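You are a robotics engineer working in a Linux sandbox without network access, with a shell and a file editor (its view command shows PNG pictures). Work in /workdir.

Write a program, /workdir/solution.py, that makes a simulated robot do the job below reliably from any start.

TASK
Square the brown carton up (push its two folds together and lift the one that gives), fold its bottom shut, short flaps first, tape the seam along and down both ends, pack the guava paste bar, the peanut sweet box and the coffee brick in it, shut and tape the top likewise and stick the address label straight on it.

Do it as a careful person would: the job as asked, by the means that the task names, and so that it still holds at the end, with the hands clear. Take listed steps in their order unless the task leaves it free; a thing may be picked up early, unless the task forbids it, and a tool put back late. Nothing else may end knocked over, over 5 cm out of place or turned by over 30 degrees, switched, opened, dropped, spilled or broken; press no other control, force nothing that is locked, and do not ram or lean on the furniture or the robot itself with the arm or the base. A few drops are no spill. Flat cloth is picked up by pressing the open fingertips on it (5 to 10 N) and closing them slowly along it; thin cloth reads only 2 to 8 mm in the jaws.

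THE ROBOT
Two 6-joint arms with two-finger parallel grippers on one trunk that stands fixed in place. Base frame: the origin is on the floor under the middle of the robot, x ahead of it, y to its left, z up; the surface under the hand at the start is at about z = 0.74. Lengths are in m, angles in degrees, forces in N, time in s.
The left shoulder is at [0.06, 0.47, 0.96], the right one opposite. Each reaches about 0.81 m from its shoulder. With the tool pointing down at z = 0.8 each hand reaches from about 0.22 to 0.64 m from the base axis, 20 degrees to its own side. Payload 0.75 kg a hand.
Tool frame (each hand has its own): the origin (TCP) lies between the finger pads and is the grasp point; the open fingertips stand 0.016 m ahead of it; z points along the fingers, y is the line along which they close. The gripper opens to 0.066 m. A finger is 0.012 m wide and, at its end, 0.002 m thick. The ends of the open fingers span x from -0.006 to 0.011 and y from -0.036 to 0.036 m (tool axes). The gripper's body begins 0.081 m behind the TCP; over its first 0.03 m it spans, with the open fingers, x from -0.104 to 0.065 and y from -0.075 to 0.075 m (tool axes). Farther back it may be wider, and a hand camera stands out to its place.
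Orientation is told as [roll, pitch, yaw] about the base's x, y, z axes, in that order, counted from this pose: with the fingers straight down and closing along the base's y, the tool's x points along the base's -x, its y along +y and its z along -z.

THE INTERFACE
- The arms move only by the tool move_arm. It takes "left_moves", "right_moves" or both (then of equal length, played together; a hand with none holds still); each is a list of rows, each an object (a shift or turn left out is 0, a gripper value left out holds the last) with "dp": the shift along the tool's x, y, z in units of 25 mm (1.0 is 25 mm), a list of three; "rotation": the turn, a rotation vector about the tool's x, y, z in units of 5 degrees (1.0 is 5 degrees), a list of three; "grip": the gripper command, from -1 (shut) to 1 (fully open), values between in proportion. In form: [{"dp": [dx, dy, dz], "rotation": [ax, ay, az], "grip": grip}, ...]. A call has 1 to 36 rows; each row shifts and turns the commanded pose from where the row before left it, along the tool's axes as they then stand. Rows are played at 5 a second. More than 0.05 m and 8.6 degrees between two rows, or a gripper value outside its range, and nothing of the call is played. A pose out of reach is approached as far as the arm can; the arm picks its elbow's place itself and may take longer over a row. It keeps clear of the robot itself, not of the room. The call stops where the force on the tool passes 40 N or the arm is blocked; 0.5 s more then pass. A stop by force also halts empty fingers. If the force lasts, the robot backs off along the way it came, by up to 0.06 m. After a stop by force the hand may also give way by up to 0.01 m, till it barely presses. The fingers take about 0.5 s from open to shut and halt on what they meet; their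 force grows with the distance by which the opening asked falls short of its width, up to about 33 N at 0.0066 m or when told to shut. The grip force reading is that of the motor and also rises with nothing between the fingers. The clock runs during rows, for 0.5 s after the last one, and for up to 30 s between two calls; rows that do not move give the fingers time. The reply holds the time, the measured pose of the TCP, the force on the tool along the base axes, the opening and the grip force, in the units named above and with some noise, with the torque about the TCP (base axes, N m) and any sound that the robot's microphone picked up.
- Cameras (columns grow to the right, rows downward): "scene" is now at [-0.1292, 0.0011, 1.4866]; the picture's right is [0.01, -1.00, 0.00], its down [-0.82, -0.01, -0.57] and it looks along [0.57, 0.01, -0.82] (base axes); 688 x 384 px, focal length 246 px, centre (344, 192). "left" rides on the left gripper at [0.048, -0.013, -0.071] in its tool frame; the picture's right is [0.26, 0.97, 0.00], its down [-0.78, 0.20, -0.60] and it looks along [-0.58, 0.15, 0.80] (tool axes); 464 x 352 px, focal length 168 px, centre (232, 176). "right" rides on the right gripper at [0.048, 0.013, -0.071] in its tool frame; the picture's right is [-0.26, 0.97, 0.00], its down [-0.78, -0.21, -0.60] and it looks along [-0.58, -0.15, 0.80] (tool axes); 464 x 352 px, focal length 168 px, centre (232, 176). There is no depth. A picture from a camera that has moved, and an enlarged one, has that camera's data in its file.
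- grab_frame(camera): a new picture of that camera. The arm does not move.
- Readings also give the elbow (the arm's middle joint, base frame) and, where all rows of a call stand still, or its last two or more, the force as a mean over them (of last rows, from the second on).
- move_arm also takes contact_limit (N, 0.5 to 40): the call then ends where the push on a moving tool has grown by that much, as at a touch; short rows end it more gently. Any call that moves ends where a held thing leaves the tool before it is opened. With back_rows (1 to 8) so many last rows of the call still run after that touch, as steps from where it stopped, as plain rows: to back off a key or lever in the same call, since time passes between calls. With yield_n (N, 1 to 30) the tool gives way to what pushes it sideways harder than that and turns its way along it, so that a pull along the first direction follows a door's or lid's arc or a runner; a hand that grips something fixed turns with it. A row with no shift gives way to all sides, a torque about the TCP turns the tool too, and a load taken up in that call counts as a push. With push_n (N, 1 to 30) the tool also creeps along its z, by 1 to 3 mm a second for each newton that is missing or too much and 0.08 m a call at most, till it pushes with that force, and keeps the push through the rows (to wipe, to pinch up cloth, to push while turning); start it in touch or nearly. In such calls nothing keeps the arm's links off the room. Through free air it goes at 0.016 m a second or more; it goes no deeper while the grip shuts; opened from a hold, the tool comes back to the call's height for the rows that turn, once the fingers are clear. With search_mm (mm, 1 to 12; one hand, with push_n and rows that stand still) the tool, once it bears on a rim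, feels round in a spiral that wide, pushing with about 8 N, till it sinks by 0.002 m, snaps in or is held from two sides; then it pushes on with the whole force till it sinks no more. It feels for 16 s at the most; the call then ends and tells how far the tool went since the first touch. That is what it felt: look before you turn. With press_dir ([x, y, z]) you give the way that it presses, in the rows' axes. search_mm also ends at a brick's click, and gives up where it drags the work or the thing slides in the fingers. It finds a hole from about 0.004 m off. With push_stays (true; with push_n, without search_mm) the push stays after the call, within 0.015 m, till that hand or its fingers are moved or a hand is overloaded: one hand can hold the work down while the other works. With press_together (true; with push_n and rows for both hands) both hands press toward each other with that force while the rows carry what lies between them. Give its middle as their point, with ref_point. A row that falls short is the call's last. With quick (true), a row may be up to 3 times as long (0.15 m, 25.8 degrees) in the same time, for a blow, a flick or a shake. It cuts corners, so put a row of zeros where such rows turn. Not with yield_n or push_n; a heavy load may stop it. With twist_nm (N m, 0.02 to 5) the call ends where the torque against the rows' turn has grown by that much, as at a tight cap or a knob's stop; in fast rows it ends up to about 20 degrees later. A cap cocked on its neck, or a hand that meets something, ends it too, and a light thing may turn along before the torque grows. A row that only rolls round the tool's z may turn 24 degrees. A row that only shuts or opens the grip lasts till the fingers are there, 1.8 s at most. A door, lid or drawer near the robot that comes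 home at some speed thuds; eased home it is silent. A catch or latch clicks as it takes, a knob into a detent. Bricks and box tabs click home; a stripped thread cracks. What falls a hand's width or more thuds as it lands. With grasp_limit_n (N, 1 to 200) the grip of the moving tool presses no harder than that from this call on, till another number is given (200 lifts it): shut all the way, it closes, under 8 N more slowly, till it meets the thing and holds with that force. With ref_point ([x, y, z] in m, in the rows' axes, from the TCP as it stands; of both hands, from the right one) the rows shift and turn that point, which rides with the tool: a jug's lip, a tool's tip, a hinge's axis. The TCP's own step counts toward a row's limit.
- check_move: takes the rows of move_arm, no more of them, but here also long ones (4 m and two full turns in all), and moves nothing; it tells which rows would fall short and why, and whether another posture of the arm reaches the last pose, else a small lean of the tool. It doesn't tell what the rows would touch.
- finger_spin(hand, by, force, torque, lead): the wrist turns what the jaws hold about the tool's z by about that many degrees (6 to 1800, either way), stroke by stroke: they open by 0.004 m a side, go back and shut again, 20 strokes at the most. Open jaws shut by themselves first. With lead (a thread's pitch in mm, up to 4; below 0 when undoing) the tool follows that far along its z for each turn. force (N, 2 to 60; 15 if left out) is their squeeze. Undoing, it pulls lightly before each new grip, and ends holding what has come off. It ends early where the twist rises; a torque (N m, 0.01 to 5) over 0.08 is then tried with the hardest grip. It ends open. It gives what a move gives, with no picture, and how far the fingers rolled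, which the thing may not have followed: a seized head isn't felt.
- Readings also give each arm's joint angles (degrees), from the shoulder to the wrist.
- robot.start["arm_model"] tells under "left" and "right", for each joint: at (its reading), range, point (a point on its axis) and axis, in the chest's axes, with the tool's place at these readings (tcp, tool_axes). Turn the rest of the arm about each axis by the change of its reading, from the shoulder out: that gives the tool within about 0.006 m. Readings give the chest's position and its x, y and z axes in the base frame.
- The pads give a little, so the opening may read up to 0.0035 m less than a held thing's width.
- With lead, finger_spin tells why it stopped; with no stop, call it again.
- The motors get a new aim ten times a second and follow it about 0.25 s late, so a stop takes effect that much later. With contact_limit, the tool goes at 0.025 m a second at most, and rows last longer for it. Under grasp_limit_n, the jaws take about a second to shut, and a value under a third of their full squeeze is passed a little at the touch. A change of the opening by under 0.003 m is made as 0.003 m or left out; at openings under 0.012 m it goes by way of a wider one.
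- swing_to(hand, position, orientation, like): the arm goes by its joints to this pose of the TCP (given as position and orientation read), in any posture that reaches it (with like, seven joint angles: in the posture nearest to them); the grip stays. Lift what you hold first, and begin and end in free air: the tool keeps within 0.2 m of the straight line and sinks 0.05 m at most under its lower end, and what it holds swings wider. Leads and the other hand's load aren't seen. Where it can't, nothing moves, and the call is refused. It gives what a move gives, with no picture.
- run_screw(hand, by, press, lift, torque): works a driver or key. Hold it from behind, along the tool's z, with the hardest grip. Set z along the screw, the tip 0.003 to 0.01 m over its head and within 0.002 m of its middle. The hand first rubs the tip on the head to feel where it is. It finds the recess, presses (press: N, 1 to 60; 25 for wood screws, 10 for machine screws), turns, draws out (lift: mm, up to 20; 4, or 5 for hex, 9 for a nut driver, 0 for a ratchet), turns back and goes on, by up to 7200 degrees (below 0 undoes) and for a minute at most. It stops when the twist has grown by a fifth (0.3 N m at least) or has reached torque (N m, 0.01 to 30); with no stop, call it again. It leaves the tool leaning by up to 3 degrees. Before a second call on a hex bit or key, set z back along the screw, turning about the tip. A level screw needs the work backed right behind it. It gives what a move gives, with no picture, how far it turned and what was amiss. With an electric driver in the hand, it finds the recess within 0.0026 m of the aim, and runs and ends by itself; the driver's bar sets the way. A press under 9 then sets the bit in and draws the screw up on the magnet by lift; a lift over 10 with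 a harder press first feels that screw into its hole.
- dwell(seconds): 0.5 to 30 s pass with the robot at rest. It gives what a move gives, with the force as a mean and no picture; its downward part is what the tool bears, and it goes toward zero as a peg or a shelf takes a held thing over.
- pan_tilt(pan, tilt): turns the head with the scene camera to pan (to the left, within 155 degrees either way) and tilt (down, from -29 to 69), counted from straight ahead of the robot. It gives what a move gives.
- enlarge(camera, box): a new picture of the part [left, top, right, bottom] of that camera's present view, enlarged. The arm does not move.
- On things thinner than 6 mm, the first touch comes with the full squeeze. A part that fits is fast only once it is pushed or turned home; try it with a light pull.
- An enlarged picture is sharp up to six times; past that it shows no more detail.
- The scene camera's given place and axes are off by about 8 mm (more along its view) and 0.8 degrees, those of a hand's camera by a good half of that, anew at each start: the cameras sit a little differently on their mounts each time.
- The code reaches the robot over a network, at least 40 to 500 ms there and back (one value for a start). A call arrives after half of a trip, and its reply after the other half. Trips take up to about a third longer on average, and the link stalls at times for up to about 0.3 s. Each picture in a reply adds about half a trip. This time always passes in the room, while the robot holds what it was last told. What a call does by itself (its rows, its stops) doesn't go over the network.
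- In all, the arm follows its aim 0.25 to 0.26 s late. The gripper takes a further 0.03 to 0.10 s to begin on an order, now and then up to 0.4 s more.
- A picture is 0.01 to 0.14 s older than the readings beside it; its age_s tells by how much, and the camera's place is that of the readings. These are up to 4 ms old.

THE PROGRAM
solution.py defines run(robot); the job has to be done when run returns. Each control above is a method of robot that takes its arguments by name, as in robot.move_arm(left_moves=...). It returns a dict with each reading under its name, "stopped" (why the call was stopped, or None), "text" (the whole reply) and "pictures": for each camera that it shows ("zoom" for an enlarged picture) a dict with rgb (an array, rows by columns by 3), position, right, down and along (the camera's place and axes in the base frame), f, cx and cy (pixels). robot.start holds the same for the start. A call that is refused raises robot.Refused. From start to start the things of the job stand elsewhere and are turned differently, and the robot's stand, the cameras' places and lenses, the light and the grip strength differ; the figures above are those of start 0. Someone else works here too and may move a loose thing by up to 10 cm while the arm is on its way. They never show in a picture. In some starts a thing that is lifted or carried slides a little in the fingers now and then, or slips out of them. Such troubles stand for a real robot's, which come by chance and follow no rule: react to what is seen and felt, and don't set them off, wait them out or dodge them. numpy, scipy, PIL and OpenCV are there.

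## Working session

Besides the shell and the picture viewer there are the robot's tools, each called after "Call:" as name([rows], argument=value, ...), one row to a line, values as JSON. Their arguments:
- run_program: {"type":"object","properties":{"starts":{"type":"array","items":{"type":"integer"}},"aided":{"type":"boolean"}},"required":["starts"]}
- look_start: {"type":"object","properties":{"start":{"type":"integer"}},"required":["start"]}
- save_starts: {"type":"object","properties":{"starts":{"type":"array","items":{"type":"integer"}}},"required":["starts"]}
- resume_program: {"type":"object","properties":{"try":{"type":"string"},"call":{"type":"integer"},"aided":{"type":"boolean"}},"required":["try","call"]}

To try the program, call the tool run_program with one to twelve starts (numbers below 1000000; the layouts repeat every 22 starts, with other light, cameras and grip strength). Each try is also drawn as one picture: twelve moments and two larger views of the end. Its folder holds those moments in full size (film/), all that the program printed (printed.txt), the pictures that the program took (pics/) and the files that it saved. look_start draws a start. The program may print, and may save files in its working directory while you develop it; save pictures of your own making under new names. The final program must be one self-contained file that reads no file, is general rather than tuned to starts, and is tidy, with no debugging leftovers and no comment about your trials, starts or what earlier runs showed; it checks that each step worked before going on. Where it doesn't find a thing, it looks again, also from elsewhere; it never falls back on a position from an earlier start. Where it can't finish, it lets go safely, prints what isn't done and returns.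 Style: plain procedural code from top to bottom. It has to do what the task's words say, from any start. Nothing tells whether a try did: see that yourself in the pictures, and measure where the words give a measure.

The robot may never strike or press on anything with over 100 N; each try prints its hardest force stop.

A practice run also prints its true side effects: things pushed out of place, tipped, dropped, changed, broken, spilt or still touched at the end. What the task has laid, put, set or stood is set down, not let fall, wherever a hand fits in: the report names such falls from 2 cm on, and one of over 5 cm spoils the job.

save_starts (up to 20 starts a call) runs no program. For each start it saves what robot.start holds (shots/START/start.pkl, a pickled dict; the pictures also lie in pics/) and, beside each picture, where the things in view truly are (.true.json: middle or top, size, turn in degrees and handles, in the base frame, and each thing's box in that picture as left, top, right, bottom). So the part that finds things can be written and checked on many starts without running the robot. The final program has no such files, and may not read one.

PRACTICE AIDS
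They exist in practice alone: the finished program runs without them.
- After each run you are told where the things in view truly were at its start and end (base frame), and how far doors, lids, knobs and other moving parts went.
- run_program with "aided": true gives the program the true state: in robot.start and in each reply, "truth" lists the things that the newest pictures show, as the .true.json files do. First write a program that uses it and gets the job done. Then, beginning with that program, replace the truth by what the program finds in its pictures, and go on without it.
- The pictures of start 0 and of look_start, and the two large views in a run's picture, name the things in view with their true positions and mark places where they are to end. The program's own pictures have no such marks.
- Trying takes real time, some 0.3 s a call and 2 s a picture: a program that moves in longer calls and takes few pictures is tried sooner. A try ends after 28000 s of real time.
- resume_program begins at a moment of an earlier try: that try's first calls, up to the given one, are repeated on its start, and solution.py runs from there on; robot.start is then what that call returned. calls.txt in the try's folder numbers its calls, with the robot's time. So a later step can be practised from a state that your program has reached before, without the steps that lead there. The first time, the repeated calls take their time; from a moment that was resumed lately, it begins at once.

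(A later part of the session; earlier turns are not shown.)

```bash
cd /workdir/dev; cat core.py; cat label.py
```

```text
import re
from contextlib import suppress
import numpy as np
import cv2
from scipy.optimize import least_squares, minimize
from scipy.spatial.transform import Rotation as Rot

X, Y, Z = np.eye(3)
DOWN = np.diag([-1.0, 1.0, -1.0])
HANDS = ('left', 'right')
SIDE = {'left': 1, 'right': -1}
SHOULDER = {'left': np.array([0.06, 0.47, 0.96]), 'right': np.array([0.06, -0.47, 0.96])}
TABLE = 0.74
TIP = 0.0155
STIFFNESS = np.array([78.0, 750.0, 700.0, 33.0, 110.0, 8.0])
SENSE = {'left': np.array([-1, 1, 1, -1, 1, -1]), 'right': np.ones(6)}
PARK = (-10, -15, 100, 0, 80, 0)
S = {}


class Trouble(Exception):
    """A step could not be done."""


# ---------------------------------------------------------------- geometry

def V(*a):
    return np.array(a, float)


def unit(v):
    return np.asarray(v, float) / np.linalg.norm(v)


def rot(axis, deg):
    return cv2.Rodrigues(unit(axis) * np.radians(deg))[0]


def turned(v):
    return cv2.Rodrigues(np.radians(v))[0]


def rotvec(R):
    return Rot.from_matrix(R).as_rotvec(degrees=True)


def wrap(a, period=360.0):
    return (a + period / 2) % period - period / 2


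def heading(v):
    return np.degrees(np.arctan2(v[1], v[0]))


def along(deg):
    return V(np.cos(np.radians(deg)), np.sin(np.radians(deg)), 0)


def frame(z, y):
    """Tool axes with the fingers along z, closing as nearly as may be along y."""
    z = unit(z)
    y = unit(y - z * (z @ y))
    return np.stack([np.cross(y, z), y, z], 1)


def aim(azimuth, tilt, roll=0.0):
    """Tool axes with the fingers tilted from straight down toward the azimuth."""
    return rot(Z, azimuth) @ rot(Y, -tilt) @ DOWN @ rot(Z, roll)


def tip(p, R):
    """The pose that puts the middle of the fingertips at p."""
    return p - TIP * R[:, 2], R


def poke(p, azimuth, tilt):
    return tip(p, aim(azimuth, tilt))


def between(a, b, t):
    return a[0] + (b[0] - a[0]) * t, a[1] @ turned(rotvec(a[1].T @ b[1]) * t)


def forward(h, q):
    """Pose of the TCP at the joint angles q."""
    R, p = rot(Z, q[0]) @ rot(Y, q[1]), SHOULDER[h]
    p = p + R @ V(0.06, 0, 0.3)
    R = R @ rot(Y, q[2])
    p = p + 0.3 * R[:, 2]
    R = R @ rot(Z, q[3]) @ rot(Y, q[4]) @ rot(Z, q[5])
    return p + 0.2 * R[:, 2], R


def joints(h, pose, near=np.zeros(6)):
    """Joint angles for a pose, with the wrist in the posture nearest to `near`."""
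    p, R = pose
    w = p - 0.2 * R[:, 2] - SHOULDER[h]
    d = np.clip(np.linalg.norm(w), 0.05, 0.6055)
    lift = np.degrees(np.arctan2(np.hypot(w[0], w[1]), w[2]))
    upper = lift - np.degrees(np.arccos((0.0036 + d * d) / (0.61188 * d)))
    lower = lift + np.degrees(np.arccos((d * d - 0.0036) / (0.6 * d)))
    M = (rot(Z, heading(w)) @ rot(Y, lower)).T @ R
    bend, a = np.degrees(np.arccos(np.clip(M[2, 2], -1, 1))), heading(M[:, 2])
    if abs(wrap(a - near[3])) > 90:
        a, bend = a + 180, -bend
    a = near[3] + wrap(a - near[3])
    roll = heading(((rot(Z, a) @ rot(Y, bend)).T @ M)[:, 0])
    return V(heading(w), upper - 11.31, lower - upper + 11.31, a, bend, near[5] + wrap(roll - near[5]))


def margin(h, pose, near=np.zeros(6)):
    """Degrees that the tightest joint has to spare at a pose."""
    q = joints(h, pose, near)
    return min(103 + SIDE[h] * q[0], 68 - q[1], q[2] - 24, 165 - q[2], 172 - abs(q[3]), 123 - q[4], q[4] + 100, 172 - abs(q[5]))


# ---------------------------------------------------------------- arms

def take(reply):
    if 'left_position' in reply:
        S['r'] = reply
    note(reply)
    return reply


def wait(seconds):
    take(S['robot'].dwell(seconds=seconds))


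def told(h):
    """The hand's pose as the motors tell it."""
    r = S['r']
    return V(*r[h + '_position']), Rot.from_euler('xyz', r[h + '_orientation'], degrees=True).as_matrix() @ DOWN


def read_joints(h):
    return joints(h, told(h), np.delete(S['r'][h + '_joint angles'], 2) * SENSE[h]) + S['offset'][h]


def now(h):
    return forward(h, read_joints(h))


def force(h):
    return V(*S['r'][h + '_force'])


def width(h):
    return S['r'][h + '_gripper_width']


def holds(h, least=0.001, most=0.064):
    return least < width(h) < most and S['r'][h + '_grip_force'] > 5


def torques(h, q, push, point=TIP * Z):
    """Joint torques with which a point that rides with the tool pushes with the given force."""
    R, p, axes, points = np.eye(3), SHOULDER[h], [], []
    for axis, angle, link in zip((Z, Y, Y, Z, Y, Z), q, (0 * Z, V(0.06, 0, 0.3), 0.3 * Z, 0 * Z, 0.2 * Z, point)):
        axes.append(R @ axis)
        points.append(p)
        R = R @ rot(axis, angle)
        p = p + R @ link
    return np.cross(axes, p - np.array(points)) @ push


def give(h, d):
    """How far the fingertips yield along d for each newton."""
    return np.sum(torques(h, S['q'][h], d) ** 2 / STIFFNESS)


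def lead(h, q):
    """What the command has to lie beyond the joint angles q, for sag, friction and the push asked."""
    upper, hand = 0.306 * np.sin(np.radians(q[1] + 11.3)), 0.7 * torques(h, q, -Z)
    hand[1] = 0.15 * forward(h, q)[1][:, 2] @ along(q[0])
    drag = V(0.15, 0.52 + 1.6 * max(upper, 0), 0.52, 0.22, 0.27, 0.25)
    sag = V(0, -0.45 - 3.3 * upper - 1.9 * hand[1], -0.4, -1.6 * hand[3], -0.15 * np.cos(np.radians(q[3])) - 1.6 * hand[4], 0)
    effort = torques(h, q, S['push'][h], S['point'][h]) + torques(h, q, *S['load'][h])
    return drag * S['slip'][h] + sag + S['bias'][h] + np.degrees(effort / STIFFNESS) - S['offset'][h]


def bear(h, weight=0.0, middle=0 * Z, point=TIP * Z):
    """Note what the hand carries, and with which point of that it will push; both in the tool's axes."""
    S['load'][h], S['point'][h] = (weight * Z, middle), point


def adopt(h):
    """Take the place where the hand is for the place where it should be."""
    S['goal'][h], S['q'][h] = now(h), read_joints(h)


def settle(h, push):
    """Start afresh from the readings, knowing only with what force the hand pushes."""
    adopt(h)
    S['push'][h] = push
    S['cmd'][h] = forward(h, S['q'][h] + lead(h, S['q'][h]))[0], S['cmd'][h][1]


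def begin(robot):
    S.update(robot=robot, goal={}, q={}, cmd={}, slip={}, bias={}, push={}, point={}, load={}, whole={}, taken={}, drifted=set(HANDS))
    S.update(offset={h: np.zeros(6) for h in HANDS}, mount={c: np.zeros(6) for c in HANDS + ('scene',)})
    take(robot.start)
    for h in HANDS:
        S['slip'][h], S['bias'][h], S['push'][h] = np.zeros(6), np.zeros(6), np.zeros(3)
        bear(h)
        adopt(h)
        S['cmd'][h] = forward(h, S['q'][h] + lead(h, S['q'][h]))


def commands(paths, push):
    """For each row, the pose to send to each hand, so that it passes its path with the push asked."""
    count = len(next(iter(paths.values())))
    steps = {h: (f - S['push'][h]) / count for h, f in push.items()}
    sent = [{h: S['cmd'][h] for h in paths}]
    for k in range(count):
        row, last = {}, sent[-1]
        for h, path in paths.items():
            q = joints(h, path[k], S['q'][h])
            check_reach(h, path[k], q)
            S['push'][h] = S['push'][h] + steps.get(h, 0)
            S['slip'][h] = np.clip(S['slip'][h] + (q - S['q'][h]) / 0.2, -1, 1)
            S['q'][h], S['goal'][h], row[h] = q, path[k], forward(h, q + lead(h, q))
        n = 1 + int(max(max(np.linalg.norm(row[h][0] - last[h][0]) / 0.048,
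                            np.linalg.norm(rotvec(last[h][1].T @ row[h][1])) / 8.4) for h in paths))
        sent += [{h: between(last[h], row[h], (i + 1) / n) for h in paths} for i in range(n)]
    return sent


def play(paths, grips, push=None, **options):
    """Play poses at five a second, easing over to the push asked."""
    everything = commands(paths, push or {})
    for first in range(0, len(everything) - 1, 36):
        sent, rows = everything[first:first + 37], {}
        for h in paths:
            rows[h + '_moves'] = [{'dp': (a[h][1].T @ (b[h][0] - a[h][0]) / 0.025).tolist(),
                                   'rotation': (rotvec(a[h][1].T @ b[h][1]) / 5).tolist(),
                                   **({'grip': float(grips[h])} if h in grips else {})} for a, b in zip(sent, sent[1:])]
        reply = take(S['robot'].move_arm(**rows, **options))
        S['cmd'].update(sent[-1])
        if first + 37 >= len(everything):
            S['q'].update({h: joints(h, S['goal'][h], read_joints(h)) for h in paths if abs(read_joints(h) - S['q'][h])[3] > 90})
        why = reply['stopped'] or next((key for key in reply if 'out of reach' in key), None)
        if why or 'push_n' in options:
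            S['drifted'] |= set(paths)
        if why:
            said(why)
            row = re.search(r'row (\d+)', why)
            for h in paths:
                adopt(h)
                S['push'][h] = np.zeros(3)
                if not reply['stopped']:
                    S['cmd'][h] = forward(h, S['q'][h] + lead(h, S['q'][h]))
                elif row and "row's line" in why:
                    k = min(int(row.group(1)), len(sent) - 1)
                    (a, _), (b, R) = sent[k - 1][h], sent[k][h]
                    S['cmd'][h] = a + (b - a) * ((told(h)[0] - a) @ (b - a)) / ((b - a) @ (b - a) + 1e-9), R
                else:
                    S['cmd'][h] = told(h)
            raise Trouble('a move was cut short (%s)' % why.split(';')[0])


def move(left=None, right=None, speed=0.18, turn=35, grips=None, hold=0, **options):
    """Move one or both hands in straight lines through a pose or a list of poses."""
    ways = {h: w if isinstance(w, list) else [w] for h, w in zip(HANDS, (left, right)) if w is not None}
    paths, last = {h: [] for h in ways}, dict(S['goal'])
    for k in range(max(len(w) for w in ways.values())):
        goal = {h: w[min(k, len(w) - 1)] for h, w in ways.items()}
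        n = max(max(np.linalg.norm(goal[h][0] - last[h][0]) / speed,
                    np.linalg.norm(rotvec(last[h][1].T @ goal[h][1])) / turn) for h in ways)
        n = max(1, int(np.ceil(5 * n - 1e-6)))
        for h in ways:
            paths[h] += [between(last[h], goal[h], (i + 1) / n) for i in range(n)]
        last.update(goal)
    play({h: paths[h] + [last[h]] * hold for h in ways}, grips or {}, **options)


def glide(goal, **options):
    """Move the arms evenly to these joint angles."""
    rows = 1 + int(max(np.abs((q - S['q'][h]) / (6, 6, 7, 9, 9, 12)).max() for h, q in goal.items()))
    play({h: [forward(h, S['q'][h] + (q - S['q'][h]) * (k + 1) / rows) for k in range(rows)] for h, q in goal.items()}, {}, **options)


def swing(h, pose, near=np.zeros(6)):
    """Go to a pose by the joints, into the wrist posture nearest to `near`."""
    def reaches(q):
        slip = np.clip((q - S['q'][h]) / 0.2, -1, 1)
        S['slip'][h], S['bias'][h], S['push'][h] = slip, np.zeros(6), np.zeros(3)
        p, R = forward(h, q + lead(h, q))
        with suppress(S['robot'].Refused):
            reply = take(S['robot'].swing_to(hand=h, position=p.tolist(), like=np.insert(q * SENSE[h], 2, 0).tolist(),
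                                             orientation=Rot.from_matrix(R @ DOWN).as_euler('xyz', degrees=True).tolist()))
            S['goal'][h], S['q'][h], S['cmd'][h] = forward(h, q), q, (p, R)
            S['drifted'].discard(h)
            require(not reply['stopped'], 'the %s arm met something' % h)
            return True
        said('swing refused %s %s' % (S['q'][h].round(), q.round()))
    goal = joints(h, pose, near)
    if not reaches(goal):
        for q in ((goal + S['q'][h]) / 2 + V(0, -8, -5, 0, 0, 0), goal):
            if not reaches(q):
                glide({h: q})


def park(*hands):
    """Take the hands up and aside, out of the scene camera's way."""
    for h in hands:
        swing(h, forward(h, PARK * SENSE[h]))


def back(pose, d):
    return pose[0] - d * pose[1][:, 2], pose[1]


def withdraw():
    """Draw the hands back and up from wherever they are, as far as the arms allow, and park them."""
    for h in HANDS:
        if not holds(h):
            bear(h)
        if np.abs(S['q'][h] - PARK * SENSE[h]).max() > 3:
            for way in (-0.06 * S['goal'][h][1][:, 2], 0.08 * Z + 0.04 * unit(SHOULDER[h] - S['goal'][h][0])):
                if S['goal'][h][0][2] < 1.04:
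                    with suppress(Trouble):
                        shift(h, way, push=0 * Z)
            park(h)


def put_back(h, hanging=0):
    """Set what the hand holds down where it was taken; in an arc if its far end (1) or near end (-1) hangs down."""
    def arc(a):
        return p + 0.1 * np.sin(a) * Z - 0.08 * hanging * (1 - np.cos(a)) * R[:, 0] * (1, 1, 0), R
    (p, R), posture = S['taken'].pop(h)
    withdraw()
    swing(h, (arc(1.3)[0] + 0.07 * Z, R), posture)
    go(h, arc(1.3), speed=0.05)
    learn(h)
    go(h, [arc(a) for a in (1, 0.7, 0.35, 0)], speed=0.04, hold=1); sh('put',h)
    bear(h)
    grip(h, min(width(h) / 0.033 - 0.3, 1))
    go(h, back((p, R), 0.07), speed=0.06)
    withdraw()


def attempt(step, *args):
    """Do a step, beginning it again if it goes wrong."""
    for _ in range(3):
        try:
            return step(*args)
        except Trouble as trouble:
            failed(step, trouble)
            withdraw()
    return step(*args)


def go(h, way, grip=None, push=None, **options):
    move(**{h: way}, grips=None if grip is None else {h: grip}, push=None if push is None else {h: push}, **options)


def shift(h, d, **options):
    go(h, (S['goal'][h][0] + d, S['goal'][h][1]), **options)


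def grip(h, value, **options):
    play({h: [S['goal'][h]]}, {h: value}, **options)


def press(h, newtons):
    """Lean on what is under the fingertips, and go on leaning."""
    go(h, S['goal'][h], push_n=newtons, press_dir=list(S['goal'][h][1].T @ -Z), push_stays=True, hold=8)
    settle(h, -newtons * Z)


def learn(*hands):
    """In free air: learn by how much the joints miss their aim, and allow for it from now on."""
    for h in hands:
        p, R = now(h)
        if h in S['drifted']:
            S['drifted'].discard(h)
            S['cmd'][h], p = (S['cmd'][h][0] - lag(h), S['cmd'][h][1]), S['goal'][h][0]
        miss = S['q'][h] - joints(h, (p, R), S['q'][h])
        if abs(S['q'][h][4]) < 15:
            miss[5], miss[3] = miss[5] + miss[3], 0
        S['bias'][h] = np.clip(S['bias'][h] + miss, -5, 5)


def arrive(*hands, within=0.003):
    """In free air: make good what the hands still miss of their aim."""
    for _ in range(3):
        if max(np.linalg.norm(lag(h)) for h in hands) < within:
            return
        learn(*hands)
        move(**{h: S['goal'][h] for h in hands}, hold=1)


def require(condition, complaint):
    if not condition:
        raise Trouble(complaint)


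def lag(h):
    """From where the hand is to where it should be."""
    return S['goal'][h][0] - now(h)[0]


# ---------------------------------------------------------------- the label

PEELING, LAYING = V(0, 0, 0, -90, 0, 90), V(0, 0, 0, 50, 0, 90)


def label_pose(c, yaw, skew, e, z, slant):
    """The right hand's fingertips, e from the near end of a label at c and z over it, when the label slants down from them."""
    point = c + (e - 0.057) * along(yaw) - 0.012 * along(yaw + 90) + z * Z
    return tip(point, rot(Z, yaw) @ rot(Y, slant) @ rot(Z, skew) @ frame(X, Z))


def label_place():
    """The middle and turn that the label is to have: on the carton's right flap, along the seam."""
    m, yaw = carton_place()
    return m - 0.045 * along(yaw) + (UPRIGHT + 0.002) * Z, yaw - 90


def peel_label():
    """Pinch the label's free end and peel it off its feeder."""
    def spare(skew):
        poses = [label_pose(c, x[2], skew, *w) for w in ((-0.03, 0.04, 18), (0.013, 0.006, 18), (0.033, 0.1, 28), (0.033, 0.17, 25))]
        return min(min(margin('right', pose, PEELING), abs(joints('right', pose, PEELING)[4]) - 10) for pose in poses) - 0.2 * abs(skew - 50)
    def at(*w):
        return label_pose(c, x[2], skew, *w)
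    x = find('label', flat_on(LABEL, FEEDER), range(-60, 61, 15), -1, 0.5)
    c = V(*x[:2], FEEDER)
    skew = max(range(25, 76, 5), key=spare); tell('skew', skew, spare(skew))
    swing('right', back(at(0, 0.03, 18), 0.06), PEELING)
    go('right', back(at(0.013, 0.006, 18), 0.05), grip=0.1, speed=0.05)
    arrive('right')
    stays(flat_on(LABEL, FEEDER), x, 0.5)
    go('right', at(0.013, 0.006, 18), speed=0.04, hold=1)
    grip('right', -1, grasp_limit_n=200); sh('shut','right'); snap('pinch',c,0.35)
    S['taken']['right'], S['skew'] = (S['goal']['right'], S['q']['right']), skew
    go('right', [at(*w) for w in ((0.015, 0.02, 22), (0.022, 0.04, 27), (0.033, 0.065, 28), (0.033, 0.1, 28))], speed=0.04)
    go('right', at(0.033, 0.17, 25), speed=0.08); snap('peeled',c+0.1*Z,0.4)
    if confirm(flat_on(LABEL, FEEDER), x, 0.5) is not None:
        del S['taken']['right']
        raise Trouble('the label is still on its feeder')


def lay_label():
    """Set the label's far end on the carton, lower the rest after it, and let go."""
    def at(*w):
        return label_pose(c, yaw, S['skew'], *w)
    if 'right' in S['taken'] and not stands_at(LABELLING):
        put_back('right')
    if 'right' not in S['taken']:
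        carry(LABELLING)
        peel_label()
    c, yaw = label_place()
    glide({'right': joints('right', at(0.03, 0.13, 25), LAYING)})
    go('right', at(0.03, 0.09, 25), speed=0.05)
    arrive('right'); snap('over',c+0.05*Z,0.4)
    carton_stays()
    for a, slant in ((48, 30), (42, 30), (36, 28), (28, 26), (20, 24), (12, 22), (6, 22)):
        go('right', at(0.114 - 0.1 * np.cos(np.radians(a)), 0.1 * np.sin(np.radians(a)), slant), speed=0.03, hold=1)
    grip('right', -0.4)
    del S['taken']['right']
    go('right', back(S['goal']['right'], 0.035), speed=0.02)
    shift('right', 0.13 * Z)
    park('right')


def press_label():
    """Dab the label down from end to end."""
    def fingers(e, z):
        return poke(V(*x[:2], level + z) + e * along(x[2]), x[2], 12)
    find_carton()
    c, yaw = label_place()
    level = c[2]
    x = confirm(flat_on(LABEL, level), V(*c[:2], yaw), 0.5)
    require(x is not None, 'the label is not on the carton'); tell('label', (x - V(*c[:2], yaw)) * (1000, 1000, 1))
    swing('right', fingers(0.048, 0.1))
    go('right', fingers(0.048, 0.02), grip=0.3)
    arrive('right')
    for e in np.linspace(0.048, -0.048, 8):
        go('right', fingers(e, 0.014), speed=0.05)
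        go('right', fingers(e, 0), speed=0.04, push=-7 * Z, hold=2); e>0.04 and sh('dab','right')
        go('right', fingers(e, 0.016), push=0 * Z)
    withdraw()
    find_carton()
    c, yaw = label_place()
    x = confirm(flat_on(LABEL, level), V(*c[:2], yaw), 0.5); snap('label',c,0.4)
    require(x is not None and abs(x[2] - yaw) < 10, 'the label does not lie straight')
```

```bash
cd /workdir/dev; cat cam.py see.py cal.py things.py
```

```text
# ---------------------------------------------------------------- cameras

def posed(P, offset, mount):
    """The picture with its camera's true place and axes, given the joints' offsets and the cameras' seats on their mounts."""
    camera, q, eye, C = P['told']
    eye, C = eye + C @ mount[camera][:3], C @ turned(mount[camera][3:])
    if camera in HANDS:
        (p, R), (true_p, true_R) = forward(camera, q), forward(camera, q + offset[camera])
        eye, C = true_p + true_R @ R.T @ (eye - p), true_R @ R.T @ C
    return {**P, 'eye': eye, 'C': C}


def view(P, camera):
    q = read_joints(camera) - S['offset'][camera] if camera in HANDS else None
    return posed({'rgb': np.ascontiguousarray(P['rgb']), 'f': P['f'], 'middle': V(P['cx'], P['cy']) - 0.5,
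                  'told': (camera, q, V(*P['position']), np.stack([P['right'], P['down'], P['along']], 1))}, S['offset'], S['mount'])


def project(P, points):
    d = (points - P['eye']) @ P['C']
    return P['middle'] + P['f'] * d[..., :2] / np.maximum(d[..., 2:], 0.01)


def rays(P, pixels):
    return np.insert((pixels - P['middle']) / P['f'], 2, 1, axis=-1) @ P['C'].T


def land(P, pixels, point, normal=Z):
    """Where the rays through some pixels meet a plane."""
    d = rays(P, pixels)
    return P['eye'] + d * ((point - P['eye']) @ normal / (d @ normal))[..., None]


def sample(P, values, points):
    """The values that a map of the picture has along rows of points."""
    return cv2.remap(values, project(P, points).astype('f'), None, cv2.INTER_LINEAR)


def picture(camera):
    P = view(take(S['robot'].grab_frame(camera=camera))['pictures'][camera], camera)
    S['whole'][camera] = P, now(camera) if camera in HANDS else None
    return P


def close_up(point, span, camera='scene'):
    """An enlarged picture of what lies round a point, about `span` metres wide."""
    P, pose = S['whole'][camera]
    if camera in HANDS:
        p, R = now(camera)
        point = pose[0] + pose[1] @ R.T @ (point - p)
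    size = V(*P['rgb'].shape[1::-1])
    half = size / 2 * min(1, P['f'] * span / np.linalg.norm(point - P['eye']) / size[0])
    c = np.clip(project(P, point), half, size - half)
    return view(take(S['robot'].enlarge(camera=camera, box=[*map(float, c - half), *map(float, c + half)]))['pictures']['zoom'], camera)


# ---------------------------------------------------------------- finding things

def colours(P):
    """For each colour of interest, a map that is 1 where it shows, -1 where it does not, and 0 where it may be hidden."""
    hue, sat, val = cv2.split(cv2.cvtColor(cv2.GaussianBlur(P['rgb'].astype('f') / 255, (0, 0), 0.8), cv2.COLOR_RGB2HSV))
    warm, red, green = (hue > 17) & (hue < 50), (hue < 10) | (hue > 335), (hue > 60) & (hue < 175)
    shows = {'brown': warm & (sat > 0.3) & (sat <= 0.7), 'orange': warm & (sat > 0.7), 'amber': warm & (sat > 0.4),
             'white': (sat < 0.12) & (val > 0.55), 'red': red & (sat > 0.45), 'green': green & (sat > 0.3),
             'not blue': ((hue < 185) | (hue > 270)) & (sat > 0.15)}
    hidden = (val < 0.09) | (val < 0.45) & (sat * val < 0.05)
    result = {name: np.where(cv2.morphologyEx(mask.astype(np.uint8), cv2.MORPH_CLOSE, np.ones((7, 7))), 1.0, -1.0) for name, mask in shows.items()}
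    result['brown'][shows['orange'] | shows['red'] | shows['green'] | shows['white']] = 0
    for name, tint in (('red', red | (hue > 290) | shows['brown']), ('orange', warm & (val > 0.75)), ('green', green | shows['brown']), ('not blue', sat < 0.15)):
        result[name][(result[name] < 0) & (tint | shows['white'])] = 0
    return {name: (values * ~hidden).astype('f') for name, values in result.items()}


def block(low, high):
    return V(*[(x, y, z) for x in (low[0], high[0]) for y in (low[1], high[1]) for z in (low[2], high[2])])


def drum(x, y, radius, *heights):
    return V(*[V(x, y, z) + radius * along(a) for z in heights for a in range(0, 360, 12)])


def placed(parts, p, R):
    return [(colour, p + points @ R.T) for colour, points in parts]


def paint(P, parts):
    """Where each colour of a thing should show. Its parts are convex, and later ones cover earlier ones."""
    canvas, names = np.zeros(P['rgb'].shape[:2], np.uint8), sorted({colour for colour, _ in parts})
    for colour, points in parts:
        outline = cv2.convexHull(np.clip(16 * project(P, points), -1e5, 1e5).astype(np.int32))
        cv2.fillConvexPoly(canvas, outline, 1 + names.index(colour), shift=4)
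    return {colour: cv2.inRange(canvas, 1 + k, 1 + k) for k, colour in enumerate(names)}


def maps(P):
    if 'maps' not in P:
        P['maps'] = colours(P)
    return P['maps']


def support(P, parts):
    """Pixels that bear a thing out, less those that speak against it."""
    return sum(cv2.mean(maps(P)[colour], mask)[0] * cv2.countNonZero(mask) for colour, mask in paint(P, parts).items())


def shares(pictures, parts):
    """How much of a thing is in sight, how much of that has the thing's colour, and how much of what lies round it."""
    inside, around = [], []
    for P in pictures:
        for colour, mask in paint(P, parts).items():
            inside.append(maps(P)[colour][mask > 0])
            around.append(maps(P)[colour][cv2.dilate(mask, np.ones((25, 25))) > cv2.dilate(mask, np.ones((9, 9)))])
    inside, around = np.concatenate(inside), np.concatenate(around)
    return np.count_nonzero(inside) / (len(inside) + 1), *(np.sum(v > 0) / (np.count_nonzero(v) + 1) for v in (inside, around))


def fit(pictures, shape, guess, steps, trust=0.0):
    """The figures with which a shape covers its colours best; `trust` holds them to the guess."""
    def misfit(x):
        return trust * x @ x - sum(support(P, shape(*(guess + x * steps))) for P in pictures)
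    x = np.zeros(len(steps))
    for size in (1, -0.4, 0.15):
        simplex = x + size * np.eye(len(x) + 1, len(x), -1)
        x = minimize(misfit, x, method='Nelder-Mead', options={'initial_simplex': simplex, 'xatol': 0.01, 'fatol': 5}).x
    return guess + x * steps


def within(p, region):
    return np.all(region[0] < p[:2]) and np.all(p[:2] < region[1])


def search(P, shape, turns, region):
    """The best of these turns and the best place for a thing, trying each patch of its colour in that region of the table."""
    colour = shape(0, 0, *turns[0])[-1][0]
    _, _, stats, patches = cv2.connectedComponentsWithStats((maps(P)[colour] > 0).astype(np.uint8))
    guesses = []
    for turn in turns:
        middle = shape(0, 0, *turn)[-1][1].mean(0)
        guesses += [V(*(p - middle)[:2], *turn) for p in land(P, patches[1:][stats[1:, 4] > 40], middle) if within(p, region)]
    return guesses and [max(guesses, key=lambda g: support(P, shape(*g)))]


# ---------------------------------------------------------------- calibration on the leaflet

LEAFLET, FACING = V(0.76, 0, 0.87), V(0.87, 0, -0.5)
VIEWS = [(-5, -5, 135, 100, 50, -20), (-5, 5, 130, 90, 70, -130), (45, 20, 55, -25, 85, -135), (55, -10, 125, -70, 50, -100),
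         (55, -10, 125, -80, 35, -30), (52, 20, 110, -90, 50, 115), (35, 15, 50, 20, 75, 135)]


def grey(P):
    return cv2.cvtColor(P['rgb'], cv2.COLOR_RGB2GRAY)


def warp(image, H, size):
    return cv2.warpPerspective(image, H, size, flags=cv2.INTER_CUBIC | cv2.WARP_INVERSE_MAP)


def detail(image):
    image = np.log(image.astype('f') + 20)
    return np.clip(128 + 220 * (cv2.GaussianBlur(image, (0, 0), 1.3) - cv2.GaussianBlur(image, (0, 0), 6)), 0, 255).astype(np.uint8)


def same_print(A, B):
    """Pixels of two pictures that show the same points of the leaflet, or None."""
    a, b, size = grey(A), grey(B), A['rgb'].shape[1::-1]
    square = V((0, 0), (1, 0), (0, 1), (1, 1)) * 200 + 100
    H = cv2.findHomography(square + 150, project(B, land(A, square, LEAFLET, FACING)))[0]
    sift = cv2.SIFT_create()
    ka, da = sift.detectAndCompute(cv2.GaussianBlur(a, (0, 0), 1), None)
    kb, db = sift.detectAndCompute(warp(b, H, (size[0] + 300, size[1] + 300)), None)
    if min(len(ka), len(kb)) < 20:
        return None
    good = [m for m, other in cv2.BFMatcher().knnMatch(da, db, k=2) if m.distance < 0.8 * other.distance]
    pa, pb = V(*[ka[m.queryIdx].pt for m in good]), V(*[kb[m.trainIdx].pt for m in good])
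    corners = cv2.goodFeaturesToTrack(detail(a), 250, 0.05, 10, blockSize=9)
    clear = cv2.erode((cv2.medianBlur(b, 11) > 35).astype(np.uint8), np.ones((5, 5)), borderValue=0)
    for tolerance in (3, 1, 1):
        G, fits = cv2.findHomography(pa, pb, cv2.RANSAC, tolerance) if len(pa) > 20 else (None, None)
        if G is None or fits.sum() < 20:
            return None
        found = pa[fits[:, 0] > 0], cv2.perspectiveTransform(pb[fits[:, 0] > 0][None], H)[0]
        H = H @ G
        free = cv2.erode(warp(clear, H, size), np.ones((25, 25)))[tuple(corners[:, 0, ::-1].astype(int).T)] > 0
        moved, tracked, error = cv2.calcOpticalFlowPyrLK(detail(a), detail(warp(b, H, size)), corners, None, maxLevel=1)
        keep = free & (tracked[:, 0] > 0) & (error[:, 0] < 22)
        pa, pb = corners[keep, 0], moved[keep, 0]
    return found


def adjust(sightings):
    """Find the joint offsets and camera seats with which all pairs of pictures agree. Returns the miss in pixels."""
    spread = np.r_[[0.008, 0.008, 0.015, 0.8, 0.8, 0.8], [0.2, 30, 30], [2, 0.5, 0.5, 4, 3, 3, 0.004, 0.004, 0.006, 0.5, 0.5, 0.5] * 2]
    def unpack(x):
        scene, sheet, *arms = np.split(x * spread, (6, 9, 15, 21, 27))
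        return sheet, dict(zip(HANDS, arms[::2])), dict(zip(HANDS, arms[1::2]), scene=scene)
    def misses(x):
        sheet, *errors = unpack(x)
        plane = LEAFLET + sheet[0] * X, turned(V(0, *sheet[1:])) @ FACING
        return np.concatenate([(project(posed(B, *errors), land(posed(A, *errors), a, *plane)) - b).ravel() * 4 / np.sqrt(len(a))
                               for A, B, a, b in sightings])
    x = np.zeros(len(spread))
    for loss in ('linear', 'soft_l1'):
        x = least_squares(lambda x: np.r_[misses(x), x], x, loss=loss, max_nfev=30).x
    _, S['offset'], S['mount'] = unpack(x)
    return np.median(np.abs(misses(x)))


def calibrate():
    """Learn where the hands and cameras truly are, by looking at the leaflet from many postures."""
    take(S['robot'].pan_tilt(pan=0, tilt=45))
    park(*HANDS)
    for camera in S['mount']:
        picture(camera)
    reference, sightings = close_up(LEAFLET, 0.76), []
    for q in VIEWS:
        glide({h: q * SENSE[h] for h in HANDS})
        wait(0.5)
        for P in [close_up(LEAFLET, 0.7, h) for h in HANDS]:
            pair = same_print(reference, P)
            if pair:
                sightings.append((reference, P, *pair))
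    glide({h: PARK * SENSE[h] for h in HANDS})
    require(len(sightings) >= 6 and adjust(sightings) < 0.5, 'the cameras do not agree about the leaflet'); calibrated(sightings)
    park(*HANDS)


# ---------------------------------------------------------------- the things' shapes

GOODS = {'guava paste bar': ('red', V(0.11, 0.055, 0.038), 3.0), 'peanut sweet box': ('orange', V(0.125, 0.056, 0.038), 1.6),
         'coffee brick': ('green', V(0.13, 0.057, 0.042), 2.0)}
GUN = [('orange', drum(0.0355, 0.011, 0.052, -0.024, 0.024)), ('red', drum(0.0355, 0.011, 0.036, 0.026)),
       ('red', block((-0.153, -0.0268, -0.014), (-0.025, -0.0078, 0.014)))]
BAND = [('amber', np.r_[drum(0.1415, -0.0505, 0.0125, -0.024, 0.024), drum(0.087, 0.015, 0, -0.024, 0.024)])]
LABEL = [('white', block((-0.057, -0.038, 0), (0.057, 0.038, 0)))]
INVERTED, UPRIGHT, GUN_LEVEL, FEEDER = 0.187, 0.1025, 0.769, 0.815


def flat_on(parts, z):
    """A shape for fit(): the parts, lying level at the height z."""
    return lambda x, y, yaw: placed(parts, V(x, y, z), rot(Z, yaw))


def ware(name):
    colour, size, _ = GOODS[name]
    return flat_on([(colour, block(-size / 2, size / 2))], TABLE + size[2] / 2)


def tube(x, y, yaw, angle=2):
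    """The carton lying on its front wall, whose middle is at x, y, with the side walls raised by the angle."""
    up = 0.17 * rot(X, -max(angle, 2)) @ -Y
    ring = [V(0, e, z) + k * up for e in (-0.1225, 0.1225) for k in (0, 1) for z in (0.001, 0.007)]
    return placed([('brown', V(*[p + u * X for p in ring for u in (-0.135, 0.135)]))], V(x, y, TABLE), rot(Z, yaw))


def carton(rim, short, near, far):
    """The standing carton, with its short flaps and its near and far long flap bent in by these angles."""
    parts = []
    for s, long in ((-1, near), (1, far)):
        parts.append(block((-0.082, -0.002, 0), (0.082, 0.002, 0.085)) @ rot(X, s * short).T + V(0, s * 0.1215, rim - 0.003))
        parts.append(block((-0.002, -0.118, 0), (0.002, 0.118, 0.085)) @ rot(Y, -s * long).T + V(s * 0.0865, 0, rim))
    parts.append(block((-0.0885, -0.1235, 0), (0.0885, 0.1235, rim)))
    return flat_on([('brown', points) for points in parts], TABLE)


def confirm(shape, guess, span, camera='scene', trust=0.0):
    """The figures of a thing that should be near the guess, from an enlarged picture; None if it isn't there."""
    colour, points = shape(*guess)[-1]
    P = close_up(points.mean(0), span, camera)
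    x = fit([P], shape, guess, V(0.008, 0.008, 4, 8)[:len(guess)], trust)
    visible, coloured, spilt = shares([P], shape(*x)); seen(P, shape, guess, x, camera, visible, coloured, spilt, trust)
    least = {'brown': 0.86 if trust else 0.92, 'not blue': 0.9}.get(colour, 0.77)
    return x if visible > 0.4 and coloured > least and (spilt < 0.4 or colour != 'brown') else None


def find(what, shape, turns, side, span):
    """Look for a thing on the table: with the head, and with the hands from several places if the head fails or has misled them."""
    spots = [(x, s * y) for x, y in ((0.36, 0.35), (0.46, 0.45), (0.34, 0.2), (0.3, 0.55)) for s in ([side] if side else (1, -1))]
    region = (0.26, 0 if side > 0 else -0.65), (0.85, 0 if side < 0 else 0.65)
    for spot in spots + [None] if S.pop('misled', False) else [None, None] + spots:
        camera = 'scene'
        if spot:
            camera = HANDS[spot[1] < 0]
            swing(camera, (V(*spot, 1.08), DOWN))
            wait(0.5)
        for guess in search(picture(camera), shape, [np.atleast_1d(turn) for turn in turns], region):
            x = confirm(shape, guess, span, camera)
            x = x if x is None else confirm(shape, x, span, camera)
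            if x is not None and within(x, region):
                return x
        withdraw()
    raise Trouble('the %s is nowhere to be seen' % what)


def find_ware(name):
    return find(name, ware(name), range(0, 180, 15), 1, 0.4)


def find_gun():
    return find('tape gun', flat_on(GUN, GUN_LEVEL), range(-180, 180, 10), -1, 0.7)


def standing(x, y, yaw, shut=0):
    """The standing carton, as far as it has been folded, or with its long flaps as far in as `shut`."""
    return carton(S['rim'], S['short'], max(S['near'], shut), max(S['far'], shut))(x, y, yaw)


def carton_place():
    return V(*S['carton'][:2], TABLE), S['carton'][2]


def find_carton():
    """The middle and turn of the standing carton."""
    x = confirm(standing, S['carton'], 0.8)
    if x is None:
        x = find('carton', standing, [(S['carton'][2] + turn, shut) for turn in range(-45, 46, 15) for shut in (0, 52, 90)], 0, 0.8)
        if x[3] > 35:
            S['near'] = S['far'] = max(S['far'], min(x[3], 90))
    S['carton'] = x[:3]
    return carton_place()


def stays(shape, x, span, camera='scene', trust=40):
    """Make sure, with the hands close to a thing, that it has not been moved. Returns where it is seen."""
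    again = confirm(shape, x, span, camera, trust)
    if again is None and camera in HANDS:
        again = confirm(lambda *y: [('not blue', points) for _, points in shape(*y)], x, span, camera, trust)
    if again is None or np.linalg.norm((again - x)[:2]) > 0.015 or abs(again[2] - x[2]) > 6:
        S['misled'] = camera in HANDS
        raise Trouble('something was moved while the hand was on its way')
    return again


def carton_stays():
    stays(standing, S['carton'], 0.8, trust=400)
```

```bash
cd /workdir/dev; cat tape.py pack.py
```

```text
# ---------------------------------------------------------------- taping

ROLLER, HANDLE = V(0.1415, -0.0505, 0), V(-0.047, -0.017, -0.006)
GRASPING, CLEAR = V(0, 0, 0, 0, 0, -130), V(55, -18, 115, -50, 55, -10)


def gun_hold(slant):
    """The tool's axes in the gun's, with the fingers at that slant to the handle."""
    return rot(Y, -slant) @ DOWN @ rot(Z, 180)


def gun_pose(roller, yaw, lean):
    """The hand's pose that stands the gun on its roller there, with the handle leaning ahead along the seam."""
    x = rot(along(yaw), -lean) @ -Z
    R = np.stack([x, np.cross(-along(yaw), x), -along(yaw)], 1) @ S['gun'][1].T
    return roller - R @ S['gun'][0], R


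def held_gun(*x):
    """The gun's origin and axes in the tool's, when it sits that far from its usual place."""
    G = turned(V(*x[3:])) @ gun_hold(47).T
    return V(*x[:3]) - G @ HANDLE, G


def note_gun(x):
    origin, G = held_gun(*x)
    S['gun'] = origin + G @ ROLLER, G
    bear('right', 4.5, origin + G @ V(0.02, 0, 0), S['gun'][0])


def holds_gun():
    return holds('right', 0.012, 0.03)


def see_gun():
    """See how the gun sits in the hand."""
    def shape(*x):
        origin, G = held_gun(*x)
        return placed(BAND + GUN, p + R @ origin, R @ G)
    p, R = now('right')
    pictures = [picture('right'), close_up(p - 0.05 * Z, 0.55)]
    x = fit(pictures, shape, np.zeros(6), V(0.005, 0.002, 0.005, 2, 4, 2), trust=100); tell('gun', x * ([1000] * 3 + [1] * 3), shares(pictures, shape(*x))); fitted(pictures, shape(*x))
    require(holds_gun() and shares(pictures, shape(*x))[1] > 0.65, 'the tape gun is not in the hand')
    note_gun(x)
    require(np.linalg.norm(x[:3]) < 0.016 and x[4] > -10, 'the tape gun has slid in the fingers')


def gun_grasp(x, z, slant, point=HANDLE):
    """The hand z over its hold on the lying gun, turned with it as far as the wrist allows."""
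    p = V(*x[:2], GUN_LEVEL + z) + rot(Z, x[2]) @ point
    return p, rot(Z, min(x[2], heading(p - SHOULDER['right']) - 12)) @ gun_hold(slant)


def roller():
    p, R = now('right')
    return p + R @ S['gun'][0]


def take_gun():
    def over(z):
        return gun_grasp(x, z, 20)
    x = find_gun()
    swing('right', over(0.14), GRASPING)
    go('right', over(0.045), grip=0.5, hold=1)
    learn('right')
    x = stays(flat_on(GUN, GUN_LEVEL), x, 0.6, 'right')
    go('right', over(0), speed=0.06)
    grip('right', -1, grasp_limit_n=200); sh('shut','right')
    if not holds_gun():
        grip('right', 0.6)
        raise Trouble('the tape gun is not between the fingers')
    if 'gun place' not in S or np.linalg.norm((x - S.pop('gun left', x))[:2]) > 0.025:
        S['gun place'] = V(max(x[0], 0.395), *x[1:])
    note_gun(np.zeros(6))
    go('right', over(0.17), speed=0.08)
    for squeeze in (16, 200):  # eased for a moment, the grip lets the gun swing down to its rest against the hand
        go('right', over(0.17), grip=-1, grasp_limit_n=squeeze, hold=5); sh('eased','right')


def lay_gun():
    """Lift the gun clear of the carton and lay it back, nose first; it pivots in the fingers till it lies flat."""
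    def over(z):
        return gun_grasp(S['gun place'], z, 28, ROLLER - S['gun'][1].T @ S['gun'][0])
    p, R = now('right')
    go('right', (p + max(TABLE + INVERTED + 0.05 - roller()[2], 0) * Z, R), speed=0.1, push=0 * Z)
    glide({'right': CLEAR})
    glide({'right': joints('right', over(0.2), GRASPING)})
    go('right', over(0.13), speed=0.1)
    learn('right')
    go('right', over(0.015), speed=0.06)
    go('right', over(0.015), push_n=7, press_dir=list(over(0)[1].T @ -Z), hold=10); sh('laid','right')
    bear('right')
    grip('right', 0.6)
    go('right', over(0.04), speed=0.05)
    go('right', over(0.16))


def gun_is_back():
    S['gun left'] = x = find_gun(); tell('gun back', (x - S['gun place']) * (1000, 1000, 1))
    return np.linalg.norm((x - S['gun place'])[:2]) < 0.03 and abs(wrap(x[2] - S['gun place'][2])) < 20


def hold_seam(m, yaw):
    """Press both long flaps shut with the left hand's fingers astride the seam."""
    def fingers(z):
        return poke(m + 0.07 * along(yaw + 90) + (S['rim'] + z) * Z, yaw - 90, 48)
    swing('left', fingers(0.14), V(0, 0, 0, -90, 0, 90))
    go('left', fingers(0.075), grip=1)
    arrive('left')
    carton_stays()
    go('left', fingers(0.018), speed=0.05, push=-12 * Z)
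    go('left', fingers(0.008), speed=0.02, grip=0.3, push=-16 * Z)
    press('left', 20); sh('held','left',a=True)


def find_seam():
    """The middle and turn of the shut carton, put right by the dark line between its flaps where that shows."""
    def darkness(x):
        line = m + x[0] * along(yaw) + (S['rim'] + 0.002) * Z + np.outer(np.linspace(-0.115, 0.03, 50), along(yaw + x[1] + 90))
        left, middle, right = sample(P, light, V(*[line + d * along(yaw) for d in (-0.003, 0, 0.003)]))
        return np.clip(np.minimum(left, right) - middle, 0, 0.4).mean()
    x = confirm(carton(S['rim'], 90, 90, 90), S['carton'], 0.8)
    require(x is not None, 'the carton has shifted')
    m, yaw = V(*x[:2], TABLE), x[2]
    P = close_up(m + S['rim'] * Z, 0.4)
    light = np.log(grey(P).astype('f') + 10)
    best = max(((n, turn) for n in np.arange(-0.012, 0.012, 0.0005) for turn in np.arange(-4, 4, 0.4)), key=darkness); tell('seam', V(*best), darkness(best))
    return (m + best[0] * along(yaw), yaw + best[1]) if darkness(best) > 0.15 else (m, yaw)


def run_tape():
    """Roll a strip up the far wall, along the seam and down the near wall, and cut it there."""
    def at(e, z, lean, n=0.003):
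        return gun_pose(m + e * along(yaw + 90) + n * along(yaw) + (rim + 0.002 + z) * Z, yaw, lean)
    def roll(way, push, speed=0.025, **options):
        """Returns whether tape was heard to come off the roll."""
        go('right', [at(*w) for w in way], speed=speed, push=push, **options); rolled(way[-1], m, yaw, rim, S['r'].get('heard'))
        return 'rip' in S['r'].get('heard', '')
    def roll_on(*places):
        for e in places:
            down = list(at(e, 0, 0)[1].T @ -Z)
            any(roll([(e, 0.012, 0)], 2 * t - 12 * Z, 0.035, push_n=newtons, press_dir=down, hold=1) for newtons in (10, 12, 14))
            require(abs(roller()[2] - TABLE - rim - 0.014) < 0.014, 'the roller is not on the carton')
    def make_height():
        S['cmd']['right'] = S['cmd']['right'][0] - lag('right') * Z, S['cmd']['right'][1]
    def anchor(z):
        return poke(m + 0.058 * along(yaw) - 0.02 * t + (rim + z) * Z, -100, 50)
    carton_stays()
    (m, yaw), rim = carton_place(), S['rim']
    go('right', [at(-0.18, 0.19 - rim, 10, -0.19), at(-0.18, 0.125 - rim, 3, -0.19)], speed=0.12, turn=25)
    learn('right')
    hold_seam(m, yaw)
    m, yaw = find_seam()
    t, end = along(yaw + 90), 0.1355
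    see_gun(); rolled((-0.18,0.125-rim,3), m, yaw, rim)
    go('right', [at(-0.18, 0.125 - rim, 3, -0.1), at(-0.17, -0.04, 3), at(-0.155, -0.06, 3, 0)], speed=0.08)
    arrive('right')
    for z in (-0.053, -0.033, -0.012):
        stuck = any(roll([(-end + 0.01, z, 3, -0.001)], newtons * t + 2 * Z, hold=2) for newtons in (5, 7))
        require(stuck or z < -0.05, 'the tape does not stick to the far end')
    roll([(-end + 0.002, 0.01, 3), (-end + 0.006, 0.02, 3)], 0 * t)
    make_height()
    roll([(-end + 0.01, 0.02, 3), (-0.1, 0.017, 0)], 0 * t)
    roll_on(-0.1, -0.08, -0.06, -0.04, -0.02)
    S.update(short=90, near=90, far=90)
    p, R = S['goal']['left']
    go('left', [(p + 0.05 * Z, R), (p + V(0, 0.16, 0.08), R)], push=0 * Z)
    swing('left', back(anchor(0.05), 0.08))
    roll_on(0, 0.02, 0.04, 0.06)
    go('left', anchor(0.03), grip=0.4)
    learn('left')
    go('left', anchor(0.004), speed=0.04, push=-10 * Z)
    press('left', 20)
    roll_on(0.08, 0.095)
    last = 0.111 + lag('right') @ t
    roll_on(last)
    roll([(last, 0.036, 0)], 1 * t, 0.03)
    roll([(0.135, 0.034, 40), (0.148, 0.022, 56), (0.148, -0.016, 56)], 1 * t, 0.04)
    make_height()
    roll([(0.146, -0.026, 56)], 0 * t)
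    for z in (-0.028, -0.05):
        any(roll([(end - 0.005, z, 56)], -newtons * t, hold=1) for newtons in (4, 6.5))
    for lean in (46, 38, 32):
        roll([(end - 0.007, -0.05, lean)], -5 * t, turn=12)
    roll([(end + 0.012, -0.045, 45), (end + 0.015, 0.0, 52), (0.13, 0.035, 55)], 0 * t, 0.05)


def taped():
    """Whether the tape's stronger colour shows against the bare card all along the seam and down the near wall."""
    m, yaw = find_carton()
    t, top = along(yaw + 90), m + (S['rim'] + 0.002) * Z
    P = close_up(top - 0.03 * Z, 0.55); keep('taped',P)
    line = V(*[top + e * t for e in np.linspace(-0.11, 0.11, 12)], *[top + 0.1235 * t - z * Z for z in (0.012, 0.03)])
    strength = cv2.cvtColor(cv2.GaussianBlur(P['rgb'].astype('f') / 255, (0, 0), 1), cv2.COLOR_RGB2HSV)[..., 1]
    left, middle, right = sample(P, strength, V(*[line + d * along(yaw) for d in (-0.045, 0, 0.045)])); tell('tape', middle - np.maximum(left, right))
    return np.all(middle - np.maximum(left, right) > 0.1)


def tape():
    if holds_gun():
        lay_gun()
    carry(TAPING)
    done = S['near'] == 90 and taped()
    if not done or not gun_is_back():
        take_gun()
        try:
            if not done:
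                run_tape()
        finally:
            if holds_gun():
                lay_gun()
        withdraw()
        require(gun_is_back(), 'the tape gun is not back in its place')
        require(taped(), 'the tape is not all along the seam and down both ends')


# ---------------------------------------------------------------- packing

def ware_pose(p, azimuth, lean=0.0, tilt=20):
    """The left hand round a ware whose underside has its middle at p."""
    turn = rot(along(azimuth), lean)
    return p + turn @ (0.035 * Z - 0.002 * along(azimuth)), turn @ aim(azimuth, tilt)


def grasp_for(x):
    """From which end and at what tilt a ware is best taken; None if the arm has no room to spare for any."""
    def spare(azimuth, z):
        pose = ware_pose(V(*x[:2], TABLE + z), azimuth, 0, tilt)
        q = joints('left', pose)
        return min(margin('left', pose), q[2] - 35, abs(q[4]) - 8)
    for tilt in (20, 14, 8, 2, -4):
        room, azimuth = max((min(spare(a, z) for z in (0, 0.03, 0.06, 0.1)), a) for a in (x[2], x[2] + 180))
        if room > 4:
            return azimuth, tilt


def draw_near(name, x):
    """Press on a ware that lies too far off, and drag it toward the shoulder."""
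    def fingers(d, z):
        return poke(top - d * along(out) + z * Z, out, np.interp(way - d, (0, 0.2), (12, 40)))
    top = V(*x[:2], TABLE + GOODS[name][1][2])
    out, way = heading(top - SHOULDER['left']), max(np.linalg.norm((top - SHOULDER['left'])[:2]) - 0.52, 0.03)
    down = {'push_n': 5, 'press_dir': list(fingers(0, 0)[1].T @ -Z)}
    swing('left', fingers(0.03, 0.08))
    go('left', fingers(0, 0.025), grip=0)
    stays(ware(name), x, 0.4, 'left')
    learn('left')
    go('left', fingers(0, 0.004), speed=0.03, hold=5, **down); sh('on','left')
    go('left', fingers(way, 0.004), speed=0.05, **down); sh('drawn','left')
    go('left', fingers(way, 0.1))
    learn('left')
    park('left')


def holds_ware():
    return holds('left', 0.03, 0.062)


def pick(name):
    def over(z):
        return ware_pose(V(*x[:2], TABLE + z), azimuth + wrap(x[2] - azimuth, 180), 0, tilt)
    x = find_ware(name)
    if not grasp_for(x):
        draw_near(name, x)
        x = find_ware(name)
    require(grasp_for(x), 'the %s is out of reach' % name)
    azimuth, tilt = grasp_for(x); tell('grasp', grasp_for(x))
    swing('left', over(0.13))
    go('left', over(0.065), grip=1)
    go('left', over(0.048), speed=0.05, hold=1)
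    learn('left')
    x = stays(ware(name), x, 0.6, 'left')
    go('left', over(0.036), speed=0.03, hold=1)
    arrive('left', within=0.002); sh('over','left')
    go('left', over(0), speed=0.05)
    grip('left', -1, grasp_limit_n=14); sh('shut','left')
    if not holds_ware():
        grip('left', 1)
        raise Trouble('the %s is not between the fingers' % name)
    S['taken']['left'], S['picked'] = (over(0), S['q']['left']), name
    bear('left', GOODS[name][2])
    go('left', over(0.08), speed=0.1)
    shift('left', 0.3 * (V(0.4, 0.35, TABLE) - V(*x[:2], TABLE)) + 0.14 * Z)


def slid(name):
    """How far the held ware has slid ahead through the fingers."""
    def shape(ahead, up, pitch):
        return placed([(colour, block(-size / 2, size / 2) + V(ahead, 0, up))], p, R @ aim(0, 20).T @ rot(Y, pitch))
    (p, R), (colour, size, _) = now('left'), GOODS[name]
    pictures = [picture('left'), close_up(p, 0.45)]; keep('entry',pictures[0]); keep('entry2',pictures[1])
    fits = [fit(pictures, shape, V(pitch / 2000, size[2] / 2 - 0.035, pitch), V(0.005, 0.004, 5), trust=20) for pitch in (0, -60, 60)]
    scores = V(1.1, 1, 1) * [sum(support(P, shape(*x)) for P in pictures) for x in fits]; tell('seat', *[x * (1000, 1000, 1) for x in fits], scores // 100)
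    return fits[scores.argmax()][0]


def place(name, side):
    """Lay the held ware across the carton's floor: at its left end (1), its right end (-1) or in the middle (0)."""
    def at(n, e, z, lean):
        return ware_pose(m + n * along(yaw) + e * along(yaw + 90) + (0.0075 + z) * Z, yaw, lean)
    m, yaw = carton_place()
    swing('left', at(0, 0.21, 0.23, -10))
    wait(0.5)
    require(holds_ware(), 'the %s has slipped out' % name)
    ahead = slid(name)
    if abs(ahead) > 0.018:
        put_back('left', np.sign(ahead))
        raise Trouble('the %s has slid in the fingers' % name)
    go('left', at(0, 0.03, 0.215, -10))
    go('left', at(0, 0.03, 0.195, -10), speed=0.05)
    learn('left')
    carton_stays()
    require(holds_ware(), 'the %s has slipped out' % name)
    go('left', [at(0, 0.02, 0.165, -8), at(0.02, 0.015, 0.125, -5), at(0.02, 0.01, 0.08, 0), at(0.006, 0.02 * side, 0.055, 10 * side)], speed=0.08)
    go('left', [at(0.006, 0.06 * side, 0.03, 22 * side), at(0.01, 0.089 * side, 0.012 * abs(side), 25 * side)], speed=0.05, hold=1); sh('down','left')
    bear('left')
    grip('left', 1)
    go('left', [at(0.012, 0.075 * side, 0.04, 22 * side), at(0.016, 0.02 * side, 0.07, 10 * side), at(0.02, 0.01, 0.12, -5), at(0.02, 0.03, 0.21, -10)], speed=0.1)


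def packed(name):
    """Whether the left hand's camera sees the ware inside the carton."""
    def shape(x, y, yaw):
        return placed(ware(name)(x, y, yaw), 0.0075 * Z, np.eye(3))
    inside = S['carton'][:2] - (0.08, 0.12), S['carton'][:2] + (0.08, 0.12)
    swing('left', (V(*S['carton'][:2], TABLE) + V(-0.035, 0.05, 0.245), aim(-55, 0)))
    wait(0.5)
    found = [confirm(shape, guess, 0.8, 'left') for guess in search(picture('left'), shape, np.arange(0, 180, 15)[:, None], inside)]; tell('inside', found); snap('inside',span=None,cam='left')
    park('left')
    return any(x is not None and within(x, inside) for x in found)


def pack(name, side):
    if holds_ware() and not stands_at(SQUARE_ON):
        put_back('left')
    if not holds_ware():
        carry(SQUARE_ON)
        if S.get('picked') == name and packed(name):
            return
        pick(name)
    place(name, side)
    require(packed(name), 'the %s is not in the carton' % name)
```

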